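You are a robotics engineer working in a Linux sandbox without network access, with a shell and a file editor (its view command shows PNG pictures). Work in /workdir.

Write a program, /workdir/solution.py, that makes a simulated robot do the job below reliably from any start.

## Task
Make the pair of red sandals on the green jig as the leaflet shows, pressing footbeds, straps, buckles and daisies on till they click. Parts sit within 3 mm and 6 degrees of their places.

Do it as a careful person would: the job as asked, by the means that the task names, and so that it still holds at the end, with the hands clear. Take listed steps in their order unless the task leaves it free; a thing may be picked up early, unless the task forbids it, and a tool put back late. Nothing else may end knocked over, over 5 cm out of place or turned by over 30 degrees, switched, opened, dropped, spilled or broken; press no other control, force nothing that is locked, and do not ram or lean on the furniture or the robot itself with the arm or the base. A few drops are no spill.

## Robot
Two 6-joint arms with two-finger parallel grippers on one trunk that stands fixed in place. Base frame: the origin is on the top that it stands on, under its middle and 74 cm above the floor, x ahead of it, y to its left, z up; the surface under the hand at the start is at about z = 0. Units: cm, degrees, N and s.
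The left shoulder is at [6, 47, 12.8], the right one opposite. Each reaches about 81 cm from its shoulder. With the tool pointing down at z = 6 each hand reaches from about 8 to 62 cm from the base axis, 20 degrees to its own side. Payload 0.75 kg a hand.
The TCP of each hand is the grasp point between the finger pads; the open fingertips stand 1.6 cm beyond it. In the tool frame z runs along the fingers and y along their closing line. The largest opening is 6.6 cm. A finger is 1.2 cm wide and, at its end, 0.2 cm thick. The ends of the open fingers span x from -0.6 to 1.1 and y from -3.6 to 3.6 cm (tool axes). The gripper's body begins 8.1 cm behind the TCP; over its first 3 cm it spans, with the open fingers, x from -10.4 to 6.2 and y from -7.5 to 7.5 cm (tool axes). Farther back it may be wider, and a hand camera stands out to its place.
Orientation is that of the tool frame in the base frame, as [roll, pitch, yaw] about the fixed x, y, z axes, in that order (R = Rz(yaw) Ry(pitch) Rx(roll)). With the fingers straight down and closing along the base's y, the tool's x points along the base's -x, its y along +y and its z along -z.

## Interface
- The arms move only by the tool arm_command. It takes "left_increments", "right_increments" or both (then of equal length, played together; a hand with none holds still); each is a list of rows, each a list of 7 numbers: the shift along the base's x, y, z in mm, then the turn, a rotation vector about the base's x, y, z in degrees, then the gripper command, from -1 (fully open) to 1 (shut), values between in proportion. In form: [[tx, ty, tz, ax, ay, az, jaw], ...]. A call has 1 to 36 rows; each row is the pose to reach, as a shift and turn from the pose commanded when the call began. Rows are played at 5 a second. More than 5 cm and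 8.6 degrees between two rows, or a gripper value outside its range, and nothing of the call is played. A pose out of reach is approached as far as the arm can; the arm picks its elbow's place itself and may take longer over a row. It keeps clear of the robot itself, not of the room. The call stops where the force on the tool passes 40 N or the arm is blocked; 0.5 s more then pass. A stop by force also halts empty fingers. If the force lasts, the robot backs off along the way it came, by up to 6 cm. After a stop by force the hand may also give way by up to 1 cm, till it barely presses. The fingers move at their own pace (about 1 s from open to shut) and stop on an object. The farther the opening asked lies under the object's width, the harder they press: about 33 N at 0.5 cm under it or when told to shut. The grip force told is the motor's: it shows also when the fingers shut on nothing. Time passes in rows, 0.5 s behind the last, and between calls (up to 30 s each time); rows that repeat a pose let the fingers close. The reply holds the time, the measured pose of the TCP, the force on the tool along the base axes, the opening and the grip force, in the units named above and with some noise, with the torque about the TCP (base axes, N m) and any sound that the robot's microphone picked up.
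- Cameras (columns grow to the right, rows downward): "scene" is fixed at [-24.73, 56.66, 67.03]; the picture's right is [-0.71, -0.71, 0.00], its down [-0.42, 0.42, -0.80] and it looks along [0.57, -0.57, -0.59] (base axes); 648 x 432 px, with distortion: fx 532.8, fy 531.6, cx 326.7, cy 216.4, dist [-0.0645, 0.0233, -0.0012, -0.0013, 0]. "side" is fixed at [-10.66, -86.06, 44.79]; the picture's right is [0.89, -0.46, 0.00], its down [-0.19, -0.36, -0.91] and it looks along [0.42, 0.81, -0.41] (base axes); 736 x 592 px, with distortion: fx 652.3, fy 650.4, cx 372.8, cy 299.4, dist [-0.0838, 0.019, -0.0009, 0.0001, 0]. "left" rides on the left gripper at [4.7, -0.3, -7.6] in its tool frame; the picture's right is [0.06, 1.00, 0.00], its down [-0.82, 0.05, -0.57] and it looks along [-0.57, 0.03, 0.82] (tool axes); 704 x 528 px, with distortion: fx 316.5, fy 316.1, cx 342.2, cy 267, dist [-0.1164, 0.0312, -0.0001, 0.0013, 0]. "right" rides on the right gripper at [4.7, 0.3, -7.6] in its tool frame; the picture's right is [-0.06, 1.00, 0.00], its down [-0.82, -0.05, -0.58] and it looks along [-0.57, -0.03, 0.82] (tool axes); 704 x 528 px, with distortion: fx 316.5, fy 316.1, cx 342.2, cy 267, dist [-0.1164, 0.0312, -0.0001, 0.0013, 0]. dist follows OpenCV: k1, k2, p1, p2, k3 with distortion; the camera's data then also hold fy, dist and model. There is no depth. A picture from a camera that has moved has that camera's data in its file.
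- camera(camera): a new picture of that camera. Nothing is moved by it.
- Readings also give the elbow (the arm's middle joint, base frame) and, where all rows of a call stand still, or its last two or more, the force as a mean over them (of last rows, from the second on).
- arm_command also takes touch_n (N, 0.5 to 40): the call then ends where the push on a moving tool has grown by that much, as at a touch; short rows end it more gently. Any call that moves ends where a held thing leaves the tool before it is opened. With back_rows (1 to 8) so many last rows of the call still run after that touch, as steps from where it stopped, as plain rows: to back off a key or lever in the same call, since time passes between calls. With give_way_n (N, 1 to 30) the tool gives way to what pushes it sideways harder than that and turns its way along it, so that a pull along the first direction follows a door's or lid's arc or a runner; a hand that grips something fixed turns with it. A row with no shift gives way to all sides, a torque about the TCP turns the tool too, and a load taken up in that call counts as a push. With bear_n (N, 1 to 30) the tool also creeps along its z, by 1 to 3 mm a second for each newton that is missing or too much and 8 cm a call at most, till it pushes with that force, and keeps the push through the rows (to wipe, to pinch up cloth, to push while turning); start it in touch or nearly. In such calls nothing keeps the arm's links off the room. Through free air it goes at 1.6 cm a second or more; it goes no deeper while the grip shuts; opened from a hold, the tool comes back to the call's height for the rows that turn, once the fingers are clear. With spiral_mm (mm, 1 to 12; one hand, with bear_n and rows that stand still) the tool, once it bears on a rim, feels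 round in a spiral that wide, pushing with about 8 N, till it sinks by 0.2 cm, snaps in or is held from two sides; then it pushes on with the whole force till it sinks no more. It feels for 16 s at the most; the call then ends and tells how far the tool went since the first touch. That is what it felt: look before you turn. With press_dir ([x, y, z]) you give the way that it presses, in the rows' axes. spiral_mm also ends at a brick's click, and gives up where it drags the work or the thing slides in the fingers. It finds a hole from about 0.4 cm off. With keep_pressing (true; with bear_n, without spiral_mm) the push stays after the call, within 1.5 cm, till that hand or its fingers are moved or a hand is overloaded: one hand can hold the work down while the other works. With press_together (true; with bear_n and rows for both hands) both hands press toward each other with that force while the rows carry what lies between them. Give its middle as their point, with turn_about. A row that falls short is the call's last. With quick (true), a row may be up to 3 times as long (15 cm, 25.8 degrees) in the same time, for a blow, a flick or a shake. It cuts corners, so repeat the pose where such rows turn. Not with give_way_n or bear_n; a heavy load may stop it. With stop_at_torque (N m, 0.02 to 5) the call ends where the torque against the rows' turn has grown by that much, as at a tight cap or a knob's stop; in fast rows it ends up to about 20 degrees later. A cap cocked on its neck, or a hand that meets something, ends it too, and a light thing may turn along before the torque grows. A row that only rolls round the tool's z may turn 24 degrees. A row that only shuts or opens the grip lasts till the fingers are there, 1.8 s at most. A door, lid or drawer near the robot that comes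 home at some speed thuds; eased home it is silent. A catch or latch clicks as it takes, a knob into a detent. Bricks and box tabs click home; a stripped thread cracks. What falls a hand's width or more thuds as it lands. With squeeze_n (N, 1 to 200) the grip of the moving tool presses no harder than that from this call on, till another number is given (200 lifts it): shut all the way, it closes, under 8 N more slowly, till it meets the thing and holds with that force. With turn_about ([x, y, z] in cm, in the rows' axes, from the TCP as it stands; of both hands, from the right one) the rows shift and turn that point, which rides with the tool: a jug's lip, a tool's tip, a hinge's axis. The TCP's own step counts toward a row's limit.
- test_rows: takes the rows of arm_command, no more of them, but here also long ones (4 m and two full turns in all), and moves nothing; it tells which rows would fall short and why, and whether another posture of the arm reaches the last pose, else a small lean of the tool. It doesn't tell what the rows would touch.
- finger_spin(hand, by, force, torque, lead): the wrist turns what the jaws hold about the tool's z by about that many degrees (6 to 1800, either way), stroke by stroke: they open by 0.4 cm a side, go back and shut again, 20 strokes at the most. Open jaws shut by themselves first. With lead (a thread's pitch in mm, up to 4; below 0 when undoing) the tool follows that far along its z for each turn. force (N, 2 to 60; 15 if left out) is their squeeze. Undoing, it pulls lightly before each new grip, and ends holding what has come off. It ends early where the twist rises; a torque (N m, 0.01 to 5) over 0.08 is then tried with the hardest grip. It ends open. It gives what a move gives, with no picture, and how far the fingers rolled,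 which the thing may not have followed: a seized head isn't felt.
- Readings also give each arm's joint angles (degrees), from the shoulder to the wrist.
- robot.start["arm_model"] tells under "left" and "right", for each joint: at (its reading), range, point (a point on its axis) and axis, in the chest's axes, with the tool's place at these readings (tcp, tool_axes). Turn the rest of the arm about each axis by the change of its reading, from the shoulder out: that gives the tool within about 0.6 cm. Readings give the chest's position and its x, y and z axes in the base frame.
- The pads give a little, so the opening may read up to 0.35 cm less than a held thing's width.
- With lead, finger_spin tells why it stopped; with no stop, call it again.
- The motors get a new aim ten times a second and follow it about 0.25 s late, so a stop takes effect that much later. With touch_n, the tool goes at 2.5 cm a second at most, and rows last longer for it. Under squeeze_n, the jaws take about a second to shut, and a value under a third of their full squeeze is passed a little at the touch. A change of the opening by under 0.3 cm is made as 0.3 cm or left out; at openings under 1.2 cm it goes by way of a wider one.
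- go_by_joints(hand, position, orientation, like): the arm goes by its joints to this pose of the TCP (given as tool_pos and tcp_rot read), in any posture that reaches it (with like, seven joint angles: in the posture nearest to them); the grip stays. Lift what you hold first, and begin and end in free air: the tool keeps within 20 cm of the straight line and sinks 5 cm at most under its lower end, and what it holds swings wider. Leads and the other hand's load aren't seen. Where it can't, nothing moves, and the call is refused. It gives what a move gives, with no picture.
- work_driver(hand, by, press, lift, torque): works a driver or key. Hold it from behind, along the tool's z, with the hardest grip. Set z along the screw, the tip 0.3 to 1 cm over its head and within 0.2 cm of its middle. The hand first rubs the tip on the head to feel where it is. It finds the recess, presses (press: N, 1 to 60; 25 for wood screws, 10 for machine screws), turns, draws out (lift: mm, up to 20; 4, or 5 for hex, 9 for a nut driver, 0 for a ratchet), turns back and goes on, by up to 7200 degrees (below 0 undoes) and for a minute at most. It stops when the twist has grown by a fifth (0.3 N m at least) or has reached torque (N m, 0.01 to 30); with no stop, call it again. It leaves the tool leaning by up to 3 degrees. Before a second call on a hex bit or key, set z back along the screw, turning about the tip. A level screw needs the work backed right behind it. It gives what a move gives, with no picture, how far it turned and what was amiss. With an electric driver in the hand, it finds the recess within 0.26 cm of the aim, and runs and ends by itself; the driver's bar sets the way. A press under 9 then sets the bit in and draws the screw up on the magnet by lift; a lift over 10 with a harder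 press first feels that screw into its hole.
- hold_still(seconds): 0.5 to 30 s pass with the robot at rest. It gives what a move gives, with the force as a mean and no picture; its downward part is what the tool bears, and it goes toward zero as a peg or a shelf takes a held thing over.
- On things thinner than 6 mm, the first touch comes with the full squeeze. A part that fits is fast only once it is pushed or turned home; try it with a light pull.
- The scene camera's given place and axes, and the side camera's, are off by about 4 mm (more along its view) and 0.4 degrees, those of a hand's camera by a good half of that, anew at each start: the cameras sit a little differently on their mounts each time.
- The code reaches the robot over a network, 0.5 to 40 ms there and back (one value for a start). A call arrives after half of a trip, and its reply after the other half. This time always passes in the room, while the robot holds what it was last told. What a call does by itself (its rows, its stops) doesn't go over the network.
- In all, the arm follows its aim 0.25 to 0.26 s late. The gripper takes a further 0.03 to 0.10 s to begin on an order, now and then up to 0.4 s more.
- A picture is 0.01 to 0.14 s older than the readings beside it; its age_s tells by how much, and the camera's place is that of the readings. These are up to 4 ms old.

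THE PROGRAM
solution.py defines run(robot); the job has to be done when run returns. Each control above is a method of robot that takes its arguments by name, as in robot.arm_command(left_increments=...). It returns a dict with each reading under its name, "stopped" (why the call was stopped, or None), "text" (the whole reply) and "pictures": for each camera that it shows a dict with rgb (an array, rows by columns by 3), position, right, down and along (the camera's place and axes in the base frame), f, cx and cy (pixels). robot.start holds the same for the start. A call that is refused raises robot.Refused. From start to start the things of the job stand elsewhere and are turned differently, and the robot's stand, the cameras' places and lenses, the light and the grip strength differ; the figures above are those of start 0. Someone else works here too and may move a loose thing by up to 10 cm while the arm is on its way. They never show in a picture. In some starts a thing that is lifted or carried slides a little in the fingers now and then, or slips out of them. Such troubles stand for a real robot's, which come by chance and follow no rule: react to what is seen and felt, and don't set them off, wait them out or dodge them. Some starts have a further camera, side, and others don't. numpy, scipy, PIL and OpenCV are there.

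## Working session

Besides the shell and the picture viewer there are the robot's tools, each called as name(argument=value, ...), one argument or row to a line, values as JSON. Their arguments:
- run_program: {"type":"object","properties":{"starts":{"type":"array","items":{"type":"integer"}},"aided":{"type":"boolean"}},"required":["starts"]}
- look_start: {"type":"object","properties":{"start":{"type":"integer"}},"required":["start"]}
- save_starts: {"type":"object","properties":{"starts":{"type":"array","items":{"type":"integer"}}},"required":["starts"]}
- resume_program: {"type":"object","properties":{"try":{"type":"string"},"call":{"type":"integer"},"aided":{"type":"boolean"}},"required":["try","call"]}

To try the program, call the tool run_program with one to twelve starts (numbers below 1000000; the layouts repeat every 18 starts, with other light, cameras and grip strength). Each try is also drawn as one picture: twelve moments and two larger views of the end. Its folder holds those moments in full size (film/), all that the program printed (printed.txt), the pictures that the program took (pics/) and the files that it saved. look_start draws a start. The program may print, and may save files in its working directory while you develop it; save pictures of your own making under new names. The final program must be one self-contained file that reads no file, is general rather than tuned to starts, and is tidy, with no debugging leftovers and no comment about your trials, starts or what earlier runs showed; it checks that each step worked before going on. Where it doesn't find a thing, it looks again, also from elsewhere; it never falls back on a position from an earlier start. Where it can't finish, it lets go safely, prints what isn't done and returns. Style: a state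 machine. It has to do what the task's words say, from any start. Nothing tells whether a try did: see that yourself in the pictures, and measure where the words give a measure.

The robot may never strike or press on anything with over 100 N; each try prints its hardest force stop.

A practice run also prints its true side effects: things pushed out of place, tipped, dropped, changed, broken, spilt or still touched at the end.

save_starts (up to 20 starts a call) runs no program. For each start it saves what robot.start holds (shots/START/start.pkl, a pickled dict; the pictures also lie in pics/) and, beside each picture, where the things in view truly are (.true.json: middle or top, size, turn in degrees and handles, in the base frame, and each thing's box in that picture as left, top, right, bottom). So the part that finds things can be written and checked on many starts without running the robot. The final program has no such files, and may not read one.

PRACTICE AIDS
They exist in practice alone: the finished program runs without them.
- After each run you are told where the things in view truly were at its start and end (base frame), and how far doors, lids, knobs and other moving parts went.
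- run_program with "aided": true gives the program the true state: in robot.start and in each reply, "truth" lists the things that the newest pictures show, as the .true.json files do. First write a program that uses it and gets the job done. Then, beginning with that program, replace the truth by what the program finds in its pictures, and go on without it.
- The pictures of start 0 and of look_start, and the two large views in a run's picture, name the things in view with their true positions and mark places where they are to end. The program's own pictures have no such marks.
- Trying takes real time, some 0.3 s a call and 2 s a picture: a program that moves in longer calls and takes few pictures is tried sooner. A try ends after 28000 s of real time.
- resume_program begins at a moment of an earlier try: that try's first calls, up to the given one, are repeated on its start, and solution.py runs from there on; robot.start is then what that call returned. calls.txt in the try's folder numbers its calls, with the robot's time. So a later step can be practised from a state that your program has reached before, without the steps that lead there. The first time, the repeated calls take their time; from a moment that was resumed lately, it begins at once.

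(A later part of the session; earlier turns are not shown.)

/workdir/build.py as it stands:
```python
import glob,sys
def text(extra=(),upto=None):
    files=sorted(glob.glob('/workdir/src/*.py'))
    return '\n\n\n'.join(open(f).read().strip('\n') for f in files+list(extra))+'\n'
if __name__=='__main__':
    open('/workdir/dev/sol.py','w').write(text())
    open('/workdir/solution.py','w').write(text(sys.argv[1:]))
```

```bash
cd /workdir && cat go.py dev/hook.py dev/patch1.py lg.sh dev/d.py dev/tab.py dev/q8.py; cat dev/cfg.json; ls runs | tail -20; du -sh runs
```

```text
# dev: go.py key=value ... ; builds solution.py with the hook and dry-runs it up to the first robot call
import sys,json,os,subprocess,runpy,pickle,ast
cfg=json.load(open('/workdir/dev/cfg.json'))
for k in('from','call','until'): cfg.pop(k,None)
for a in sys.argv[1:]:
    k,v=a.split('=',1)
    try: cfg[k]=v if k=='from' else ast.literal_eval(v)
    except Exception: cfg[k]=v
json.dump(cfg,open('/workdir/dev/cfg.json','w'))
subprocess.run([sys.executable,'build.py','dev/hook.py'],cwd='/workdir')
os.chdir('/workdir/tmp')
class R:
    start=pickle.load(open('/workdir/shots/0/start.pkl','rb'));Refused=KeyError
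    def __getattr__(s,k):
        def f(**kw): print('dry run ok:',k);sys.stdout.flush();os._exit(0)
        return f
runpy.run_path('/workdir/solution.py')['run'](R());print(open('log.txt').read())
# development only: logging, checkpoints
import pickle,time,os,glob,re,json,resource
np.set_printoptions(precision=2,suppress=True,linewidth=200)
CFG=json.load(open('/workdir/dev/cfg.json'))
LOG=open('log.txt','w')
def log(*a): print(*a,file=LOG,flush=True)
def tw(T): t=to_twist(T);return np.r_[t[:3],np.degrees(t[3:])].round(2)
class Spy:
    def __init__(s,r,n=0): s.r=r;s.start=r.start;s.Refused=r.Refused;s.n=n;s.truth={};s.t=0;s.seen=[];s.fails=0
    def __getattr__(s,k):
        if k in('r','__getstate__','__setstate__'): raise AttributeError(k)
        f=getattr(s.r,k)
        def g(**kw):
            r=f(**kw);s.n+=1;s.t=r.get('t',s.t)
            if r.get('truth') and k=='camera': s.seen=r['truth']
            if k in('arm_command','hold_still'):
                if r['stopped'] or r.get('heard','snap')!='snap': log('   >>',s.n,(r['stopped'] or '')[:130],r.get('heard',''))
            if k=='test_rows' and 'fall short' in r['text']:
                s.fails+=1
                if s.fails in CFG.get('fails',[]): log('   test',r['text'][:330].replace('\n',' / '))
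            return r
        return g
def unpack(v):
    if 'png' in v: v['image']=cv2.imdecode(v.pop('png'),1);v['free']=cv2.imdecode(v['free'],0)
    return v
def vstate(s):
    if not hasattr(s,'_png'): s._png=cv2.imencode('.jpg',s.image,[cv2.IMWRITE_JPEG_QUALITY,98,cv2.IMWRITE_JPEG_SAMPLING_FACTOR,cv2.IMWRITE_JPEG_SAMPLING_FACTOR_444])[1]
    d={k:v for k,v in s.__dict__.items() if k not in('image','_png')};d['png']=s._png;d['free']=cv2.imencode('.png',s.free)[1];return d
View.__getstate__=vstate;View.__setstate__=lambda s,d:s.__dict__.update(unpack(d))
class Pk(pickle.Pickler):
    def persistent_id(s,o):
        if isinstance(o,Spy): return 'robot'
        if isinstance(o,Kind): return 'kind:'+o.name
        if isinstance(o,type) and o.__name__ in globals() and globals()[o.__name__] is o and o.__module__ not in('builtins','numpy'): return 'cls:'+o.__name__
def unpickle(path,robot=None):
    class Up(pickle.Unpickler):
        def persistent_load(s,i):
            return robot if i=='robot' else globals()[i[4:]] if i[:4]=='cls:' else [k for k in KINDS if k.name==i[5:]][0]
    j=Up(open(path,'rb')).load()
    for p in j.bench.parts:
        q=Part(p.kind,p.side);p.shape,p.seat=q.shape,q.seat
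    return j
def truth_of(spy,part):
    c=[t for t in spy.seen if part.kind.name in t['name'] and 'centre' in t]
    if not c or part.pose is None: return ''
    t=min(c,key=lambda t:np.linalg.norm(part.middle-t['centre']));return f"true {t['centre']} y{t['yaw']} t{t['tilt']} me {part.middle} y{yaw_of(part.pose):.0f} t{tilt_of(part.pose):.0f}"
def wrap(cls,name,show):
    f=getattr(cls,name)
    def g(s,*a,**k):
        r=f(s,*a,**k);m=show(s,r,*a,**k)
        if m is not None: log('  ',name,m)
        return r
    setattr(cls,name,g)
def run(robot):
    spy=Spy(robot,CFG.get('call',0))
    job=unpickle(glob.glob(f"/workdir/runs/{CFG['from']}*/ck{CFG['call']}.pkl")[0],spy) if CFG.get('from') else Job(spy)
    job.spy=spy;globals()['JOB']=job
    if CFG.get('patch'): exec(open(CFG['patch']).read(),globals())
    def traced(name):
        f=getattr(Job,name)
        def g(s):
            if name in CFG.get('ck',[]): Pk(open(f'ck{spy.n}.pkl','wb')).dump(s)
            if name=='examine' and CFG.get('until') and s.part.name==CFG['until']: return None
            if name in CFG['states']: log(f'[{spy.n}]',name,s.part.name if s.part else '')
            try: return f(s)
            except Exception as e:
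                log(f'!! [{spy.n}] {name} {s.part and s.part.name}: {type(e).__name__} {str(e)[:100]}')
                if not os.path.exists(f'ck{spy.n}.pkl'): Pk(open(f'ckfail{spy.n}.pkl','wb')).dump(s)
                raise
        g.__name__=name;setattr(Job,name,g)
    for name in 'survey choose examine search_near search plan approach pick carry set_down seat press inspect recover lay_down finish give_up'.split(): traced(name)
    job.state=getattr(job,job.state.__name__)
    try: job.run()
    except BaseException:
        import traceback;log(traceback.format_exc()[-700:]);Pk(open('ckcrash.pkl','wb')).dump(job)
    log('end',spy.n,spy.t,'cpu',round(time.process_time()),'MB',resource.getrusage(0).ru_maxrss//1024,'missing',[p.name for p in job.bench.parts if p.on_jig is None])

def ml(s,r): s.last_view=r;return f"{s.load_share[0]:.2f}/{s.load_share[1]} {tw(s.in_hand@s.step.grasp.tool)} o{s.hand.opening}"
wrap(Job,'measure_load',ml)
def lk(s,r):
    s.recent=(getattr(s,'recent',[])+[r])[-3:]
wrap(Job,'look',lk)
wrap(Job,'examine',lambda s,r:f"{fit_edges([s.part],s.views,s.bench.bodies,s.part.pose,spread(.01,.01),(2,)).share:.2f} "+truth_of(s.spy,s.part))
wrap(Job,'approach',lambda s,r:np.round(s.approach_check,2))
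wrap(Job,'inspect',lambda s,r:f"{s.inspected[0]:.2f} {tw(s.inspected[1])} sandal {tw(shift(*-FOOTPRINT*(s.part.side,1,1))@s.bench.sandal(s.part.side)[0].on_jig)[[0,1,5]]} "+truth_of(s.spy,s.part))
wrap(Job,'choose_step',lambda s,r,p:r and f"{s.step.hand.name} w{s.step.grasp.width} tilt {180-tilt_of(s.part.pose@s.step.grasp.tool):.0f}>{180-tilt_of(s.step.goal@s.step.grasp.tool):.0f} {s.step.seats or s.step.goal[:3,3]}")
def push(h,contact,forces,f=Hand.push):
    if forces[0]==0 or forces[0]==2 and len(forces)==5: h.trace=[(h.tool-contact)[:3,3].round(2)]
    f(h,contact,forces)
    if forces[-1]>0: h.trace.append(f"{forces[-1]:.0f}:{h.force[2]:.0f}/{(h.tool-contact)[2,3]:.2f}")
    else: log('   push',*h.trace,(h.tool-contact)[:3,3].round(2),'SNAP' if h.snapped else '-')
Hand.push=push
#!/bin/bash
# dev: lg.sh [run] : compact log
d=$(ls -d /workdir/runs/$1*/ | tail -1); grep -v "${2:-settle\|measure_sandal}" $d/log.txt | cut -c1-230 | sed 's/measure_in_hand/inh/; s/  */ /g; s/\[ /[/g; s/\b0\././g'
import sys; sys.path[:0]=['/workdir/dev','/workdir']
from sol import *
from tools import *
import time
np.set_printoptions(precision=2,suppress=True,linewidth=200)
class Stub:
    def __init__(s,start): s.start=start
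def load(run):
    st,out=pickle.load(open(glob.glob(f'/workdir/runs/*_start{run}/data.pkl')[-1],'rb'))
    for _,r,_,_ in out:
        for p in r['pictures'].values(): p['rgb']=cv2.imdecode(p['rgb'],1)
    return st,out
def overlay(v,bodies,box=None,scale=1,reach=3,gamma=1.,mask=True):
    box=box or(0,0,*v.image.shape[1::-1]);img=np.clip(v.image*v.gains,0,255).astype(np.uint8)[:,:,::-1].copy()
    if mask: img[v.free==0,0]=np.maximum(img[v.free==0,0],90)
    im=crop(img,box,scale,None,gamma);A=[Aspect(v,b) for b in bodies]
    for a in A:
        P,n,c=a.outline(A,4.)
        if not len(P): continue
        uv=v.pixels(P);o,w=v.find_edges(uv,n,c,reach)
        for p,nn,oo,ww in zip(uv,n,o,w):
            f=lambda p:tuple((((p-box[:2]+.5)*scale-.5)*16).astype(int))
            if ww>.12: cv2.line(im,f(p),f(p+oo*nn),(0,255,255),1,cv2.LINE_AA,4)
            cv2.circle(im,f(p),14,(0,255,0) if ww>.12 else (255,0,255),-1,cv2.LINE_AA,4)
    return im
def closeup(v,b,bodies,size=330,pad=12,gamma=.7,reach=3):
    uv=v.project(apply(b.pose,b.shape.corners));c=(uv.min(0)+uv.max(0))/2;half=int(np.ptp(uv,axis=0).max()/2+pad);x,y=max(int(c[0])-half,0),max(int(c[1])-half,0)
    return cv2.resize(overlay(v,bodies,(x,y,x+2*half,y+2*half),size/2/half,reach,gamma),(size,size))
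def ck(run,call):
    import sol
    if not hasattr(sol,'unpickle'):
        src=open('/workdir/dev/hook.py').read().replace("LOG=open('log.txt','w')","LOG=None");exec(src,sol.__dict__)
    return sol.unpickle(glob.glob(f'/workdir/runs/{run}*/ck{call}.pkl')[0])
def tw(T): t=to_twist(T);return np.r_[t[:3],np.degrees(t[3:])].round(2)
def show(ims,cols=None,name='a'):
    cols=cols or len(ims);h=max(i.shape[0] for i in ims);w=max(i.shape[1] for i in ims)
    ims=[np.pad(i,((0,h-i.shape[0]),(0,w-i.shape[1]),(0,0))) for i in ims];ims+=[ims[0]*0]*(-len(ims)%cols)
    cv2.imwrite(f'/workdir/tmp/{name}.png',np.vstack([np.hstack(ims[k:k+cols]) for k in range(0,len(ims),cols)]))
import json
def picview(f,hand):
    pic=json.load(open(f+'.json'));pic['rgb']=cv2.imread(f+'.png')[:,:,::-1].copy()
    v=View(pic,hand.linkage,solve_chain(invert(hand.shoulder)@camera_pose(pic)@invert(hand.given_mount)),hand.gains)
    v.hide_fingers(FINGER,hand.opening);return v
import re,sys,glob
for d in sorted(glob.glob(f'/workdir/runs/{sys.argv[1]}*/')):
    print(d.split('/')[-2]);part=None;rows={}
    for l in open(d+'log.txt'):
        m=re.match(r'\[\d+\] examine (.*)',l)
        if m: part=m[1]
        m=re.match(r'\s+measure_load (\S+) \[(.*)\]',l)
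        if m: t=[float(x) for x in m[2].split()];rows.setdefault(part,[]).append(f'{t[0]:.2f},{t[2]:.2f}')
        m=re.match(r'\s+push \[(.*?)\] (\d+:\S+)?',l)
        if m and m[2]: rows.setdefault(part,[]).append('P'+m[2].split('/')[1]+('S' if 'SNAP' in l else ''))
    for p in sorted(rows,key=lambda p:p[0]): print('  ',p[:12].ljust(12),' '.join(rows[p][:9]).replace('0.','.'))
from d import *
S=np.array(FINGER)
def clearance(part,g):
    P=part.shape.dots(.1)[0];best=9
    for d in np.arange(0,3,.25):
        Q=apply(invert(backed_off(g.tool,g,d)),P)
        x0,x1,y0,y1=[np.interp(Q[:,2],S[:,0],c) for c in S.T[1:]];y=abs(Q[:,1])-.987*g.gap/2
        best=min(best,np.max([x0-Q[:,0],Q[:,0]-x1,y0-y,y-y1,Q[:,2]-TIP],0).min())
    return best
for k in KINDS[2:5]:
    p=Part(k,-1);G=p.grasps();i=0
    for pinch in k.pinches:
        n=len(pinch.leans);c=[clearance(p,g) for g in G[i:i+2*n]];i+=2*n
        print(k.name,pinch.point,pinch.width,' '.join(f'{l:.0f}:{a:.1f}/{b:.1f}' for l,a,b in list(zip(pinch.leans,c[:n],c[n:]))[::2 if n<20 else 4]).replace('0.','.'))
{"states": ["examine"], "ck": ["examine", "plan", "carry", "seat", "set_down", "inspect"], "patch": "/workdir/dev/patch2.py", "fails": [], "grid": [[0.2, 0], [0.27, 0], [0.34, 0], [0.41, 0], [0.48, 0], [0.55, 0], [0.62, 0], [0.7, 0], [0.38, 0.1], [0.38, 0.2], [0.38, 0.3], [0.38, -0.1], [0.38, -0.2], [0.38, -0.3]], "poses": [[-90, 15, 0], [-90, 45, 0], [-90, 90, 0]], "looks": [[90, 20], [90, 45], [90, 70]], "from": "019_start185", "call": 755}011_start132
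011_start133
011_start135
011_start137
011_start138
011_start139
012_start139
013_start139
014_start139
015_start139
016_start139
017_start139
018_start139
019_start184
019_start185
019_start188
019_start190
020_start185
021_start185
022_start185
2.8G	runs
```

```bash
cd /workdir && python go.py patch=/workdir/dev/patch1.py; ./lg.sh 019_start190 | head -150; df -h /workdir | tail -1
```

```text
dry run ok: go_by_joints
[78] examine left outsole
 examine .88 true [35.2, 24.0, 2.3] y-90.0 t0 me [35.92 23.88 2.32] y-90 t0
 choose_step left w5.6 tilt 0>0 True
 approach [.97 155. .1 .22]
 measure_load .97/1 [-.14 .01 .16 .05 -.45 .32] o5.59
 measure_load .93/1 [-.13 .04 .16 1. -.27 .43] o5.59
 measure_load .96/1 [-.14 .02 .16 .26 -.34 .35] o5.59
 push [-.07 .1 .21] [-.06 .09 .22] -
 inspect .92 [-.11 -.03 .07 -.32 .45 .06] sandal [-.1 -.05 .04] true [30.7, 10.6, 2.6] y-90.0 t0 me [31.29 10.41 2.53] y-90 t0
[120] examine right outsole
 examine .91 true [35.2, -14.0, 2.3] y-90.0 t0 me [35.7 -14.28 2.3 ] y-90 t0
 choose_step right w5.6 tilt 0>0 True
 approach [.97 152. .1 .19]
 measure_load .97/1 [-.05 -. .03 -.11 -.16 .18] o5.54
 measure_load .90/1 [-. -.03 .03 -.98 -.1 .1 ] o5.54
 measure_load .97/1 [-.01 -.01 .03 -.36 -.2 .14] o5.54
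 push [-.01 . -.01] [.02 .05 .01] -
 inspect .91 [.08 -.04 .07 .2 -1.05 -.12] sandal [.06 -. -.04] true [30.7, -.5, 2.6] y-90.0 t0 me [31.29 -.77 2.53] y-90 t0
[165] examine left footbed
 examine .93 true [35.2, 33.7, 2.4] y-90.0 t0 me [35.96 33.56 2.4 ] y-90 t0
 choose_step left w5.46 tilt 0>0 True
 approach [.86 177. .07 .44]
 measure_load .88/1 [.09 .06 .04 .69 -.27 -.22] o4.96
 measure_load .84/1 [.1 .05 .04 .34 -.3 -.18] o4.96
 measure_load .82/1 [.06 .02 .01 -.22 -.11 -.16] o5.47
 push [-.01 .04 .26] [-. .03 .26] -
 push [.1 .07 .65] 4:19/.64 8:25/.55 [.07 .05 .55] SNAP
 inspect .79 [.04 .04 .04 -.09 1.5 -.5 ] sandal [-.02 -.02 -.41] true [30.7, 10.5, 3.7] y-90.0 t0 me [31.32 10.32 3.66] y-91 t0
[213] examine right footbed
 examine .86 true [35.2, -23.7, 2.4] y-90.0 t0 me [35.68 -23.97 2.42] y-90 t0
 choose_step right w5.46 tilt 0>0 True
 approach [.73 166. .05 .9 ]
 measure_load .69/19 [. .02 -.05 1.48 .05 -.01] o4.92
 measure_load .82/1 [-.04 .02 -.06 .91 .26 -.03] o4.92
 measure_load .79/1 [.02 . -.09 .63 .34 .19] o5.42
 push [.02 .03 .15] [-.05 -.07 .17] -
 push [.05 -.02 .18] 4:12/.17 8:15/.14 12:20/.15 16:24/.05 [-.02 -.11 .1 ] SNAP
 inspect .82 [.05 -.03 .03 -.14 -.22 .15] sandal [.09 -.03 .12] true [30.7, -.5, 3.7] y-90.0 t0 me [31.25 -.81 3.66] y-90 t0
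[264] examine left heel strap
 examine .89 true [21.2, 24.0, 3.1] y-90.0 t0 me [21.79 23.87 3.13] y-90 t0
 choose_step left w5.2 tilt 0>0 True
 approach [.95 168. .07 .17]
 measure_load .95/1 [.11 .01 .02 -.45 -.93 -.67] o5.06
 measure_load .97/1 [.11 .01 .02 -.47 -.87 -.78] o5.06
 measure_load .96/1 [.11 .01 .02 -.37 -.92 -.84] o5.06
 push [.08 .02 .09] 4:12/.08 8:18/.05 12:20/-.01 [.1 .03 . ] SNAP
 inspect .88 [-.05 -.05 .01 -.38 .1 .02] sandal [-.11 -.01 -.57] true [24.6, 10.6, 5.7] y-90.0 t0 me [25.11 10.45 5.74] y-91 t0
[309] examine right heel strap
 examine .90 true [20.1, -13.5, 3.1] y-70.0 t0 me [20.54 -13.83 3.13] y-70 t0
 choose_step right w5.2 tilt 0>0 True
 approach [.95 164. .05 .59]
 measure_load .95/1 [.09 .01 -.13 .61 -1.21 .22] o5.05
 measure_load .95/1 [.1 .01 -.13 .46 -1.22 .31] o5.05
 measure_load .94/1 [.09 .01 -.13 .46 -1.17 .28] o5.05
 push [-.01 .01 .13] 4:14/.09 8:16/.09 12:20/.01 [.04 -.02 .03] SNAP
 inspect .88 [.01 -.05 -.02 -.24 .12 .29] sandal [.08 .02 .14] true [24.6, -.5, 5.7] y-90.0 t0 me [25.1 -.77 5.74] y-90 t0
[353] examine left instep strap
 examine .84 true [21.9, 35.2, 1.9] y157.0 t90 me [22.57 35.07 1.94] y156 t90
 choose_step left w5.4 tilt 38>52 [12. 19. .]
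 approach [.82 158. .03 .88]
 measure_load .80/19 [.42 . .38 -.47 -1.12 1.03] o5.31
 measure_load .78/1 [.44 . .35 -.33 -2.3 1.13] o5.31
[390] examine left instep strap
 examine .87 true [11.5, 19.1, 2.6] y-59.0 t0 me [12.06 19.06 2.74] y-60 t0
 choose_step left w5.4 tilt 0>0 True
 approach [.85 118. .07 .96]
 measure_load .77/1 [.13 .04 -.1 .59 -1.54 .31] o5.33
 measure_load .71/19 [.14 .04 -.1 .67 -1.16 .18] o5.33
 measure_load .73/1 [.15 .03 -.12 .79 -1.48 .23] o5.33
 push [.07 .02 .15] 4:12/.10 8:15/.08 12:19/.04 [.07 .05 .04] SNAP
 inspect .89 [-.03 -.02 .01 -.03 -.39 .16] sandal [-.14 -.07 -.57] true [30.2, 10.7, 6.1] y-90.0 t0 me [30.69 10.48 6.14] y-91 t0
[430] examine right instep strap
 examine .84 true [21.5, -22.5, 3.4] y-90.0 t0 me [21.89 -22.81 3.53] y-90 t0
 choose_step right w5.4 tilt 0>0 True
 approach [.76 105. .17 1.38]
 measure_load .77/1 [.05 -.01 -.14 .41 -1.54 .24] o5.32
 measure_load .70/19 [.07 -. -.15 .69 -1.06 .29] o5.32
 measure_load .73/1 [.06 -. -.14 .32 -1. .28] o5.32
 push [.01 -.03 .18] 4:13/.10 8:15/.07 12:22/.02 [.03 -. .05] SNAP
 inspect .83 [.03 -.05 -.02 -.43 .07 .76] sandal [.07 -.02 .49] true [30.2, -.6, 6.1] y-89.0 t0 me [30.7 -.85 6.14] y-90 t0
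[476] examine left toe strap
 examine .80 true [24.3, 45.9, 1.3] y100.0 t90 me [25.13 45.85 1.4 ] y100 t90
 choose_step left w6.4 tilt 39>52 [12. 19. .]
 approach [.76 149. .16 1.82]
 measure_load .83/1 [.14 -.04 .41 -1.56 3.34 1.25] o6.25
 measure_load .82/1 [.17 -.03 .39 -1.26 1.29 1.35] o6.25
[512] examine left toe strap
 examine .92 true [11.6, 19.2, 2.1] y-60.0 t0 me [12.15 19.09 2.2 ] y-60 t0
 choose_step left w1.6 tilt 0>0 True
 approach [.92 89. .06 .58]
 measure_load .88/1 [.04 -.01 .02 -.35 .2 -.29] o1.28
 measure_load .84/1 [.07 . .01 -.23 -.3 -.36] o1.28
 measure_load .85/1 [.05 -. .02 -.31 -.24 -.38] o1.28
 push [.07 .05 .03] 4:13/.02 8:14/.02 12:20/.01 16:22/-.07 [.07 .07 -.04] SNAP
 inspect .79 [-. -.04 . -.46 -.47 -.28] sandal [-.14 -.08 -.37] true [34.3, 10.5, 5.6] y-91.0 t0 me [34.83 10.3 5.62] y-91 t0
[558] examine right toe strap
 examine .67 true [15.1, -29.3, .9] y84.0 t86 me [15.44 -29.62 1.01] y83 t90
 choose_step right w6.4 tilt 30>60 [12. -19. .]
 approach [.76 143. .14 1.75]
 measure_load .82/1 [-. -.03 .01 -.26 -1.48 -.7 ] o6.25
 measure_load .87/1 [.03 . -.01 .47 -3.94 -.72] o6.25
[583] examine right toe strap
 examine .92 true [11.6, -18.8, 2.1] y80.0 t0 me [12.04 -19.01 2.15] y80 t0
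 choose_step right w1.6 tilt 0>0 True
 approach [.9 90. .03 .7 ]
 measure_load .87/1 [-.11 -.06 -.11 -.75 .99 -.39] o1.44
 measure_load .88/1 [-.09 -.06 -.11 -.67 .53 -.61] o1.44
 measure_load .89/1 [-.1 -.06 -.1 -.61 .56 -.7 ] o1.44
 push [-.03 .02 .1 ] 4:14/.06 8:16/.06 12:20/.04 16:26/-.07 [-.09 -.04 .09] SNAP
 inspect .77 [.06 -.09 -.01 -.12 .5 .09] sandal [.14 -.08 .36] true [34.3, -.5, 5.5] y-90.0 t0 me [34.8 -.8 5.63] y-90 t0
[625] examine left buckle
 examine .64 true [39.4, 41.1, 1.2] y91.0 t0 me [40.21 40.91 1.25] y91 t10
 choose_step left w2.4 tilt 3>7 True
 approach [.52 174. .1 2.19]
 measure_load .86/1 [.09 -.01 .34 -.97 -1.85 -.06] o2.31
 measure_load .78/1 [.16 -.01 .23 -1.09 -2.95 -.46] o2.31
 measure_load .79/1 [.19 -.01 .18 -1.04 -4.06 -.63] o2.31
 push [-.02 -.01 .26] 4:13/.18 8:16/.13 [-.03 .01 .14] SNAP
 inspect .60 [.02 -.1 -. -5.96 1.7 -.03] sandal [-.13 -.04 -.4 ] true [30.2, 11.0, 8.7] y89.0 t0 me [30.74 10.74 8.72] y89 t0
[671] examine right buckle
 examine .66 true [28.1, -35.9, .9] y81.0 t22 me [28.46 -36.18 .8 ] y80 t23
 choose_step right w1.9 tilt 17>8 True
 approach [.73 169. .04 1.7 ]
 measure_load .53/19 [. .01 -.09 .44 -1.29 .25] o1.83
 measure_load .47/19 [.04 -.01 -.11 1.27 -1.78 -.73] o1.83
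 measure_load .47/19 [.05 -.02 -.12 .98 -2.27 -.81] o1.83
 push [.03 .03 .1 ] 4:13/.05 8:13/-.01 [.02 -.05 .01] SNAP
 inspect .60 [.07 .06 -.08 .48 1.02 -.38] sandal [.15 -.06 .25] true [30.2, -.9, 8.7] y-90.0 t0 me [30.68 -1.23 8.72] y-90 t0
[712] examine left daisy
 examine .89 true [43.2, 43.7, 1.3] y-92.0 t0 me [43.97 43.55 1.31] y88 t0
 choose_step left w1.9 tilt 0>0 True
 approach [.89 149. .16 .69]
 measure_load .78/1 [.1 .02 .23 -.13 2.99 -.7 ] o1.8
 measure_load .83/1 [.11 .01 .19 -.3 2.97 -.61] o1.8
 measure_load .87/1 [.13 -.01 .15 -.88 2.9 -.23] o1.8
 push [.01 .02 .57] 4:18/.56 8:23/.54 12:22/.15 16:24/.14 20:27/.13 24:32/.08 [-.17 -.01 .14] -
 measure_load .80/19 [-.46 -. .06 .63 32.43 .47] o1.78
 choose_step False
!! [757] carry left daisy: Setback no place for it as it is held
[763] examine left daisy
 examine .82 true [34.5, 33.5, 1.3] y89.0 t0 me [35.22 33.38 1.27] y-46 t0
 choose_step left w1.9 tilt 0>0 True
 approach [.93 147. .19 .9 ]
 measure_load .89/1 [.01 -.01 .21 -.75 2.54 1.94] o1.83
 measure_load .84/1 [.03 -.01 .15 -.85 2.82 1.83] o1.83
 measure_load .86/1 [.03 -.02 .14 -1.02 3.17 2.31] o1.83
 push [. .08 .6 ] 4:20/.57 8:20/.57 12:24/.55 [.02 .06 .55] -
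 measure_load .84/1 [-.06 -.04 .12 -1.24 6.27 3.53] o1.81
 choose_step left w1.9 tilt 3>6 [14. . .]
!! [807] carry left daisy: Setback it is not seen in the fingers
/dev/vda        252G  4.8G   77G   6% /
```

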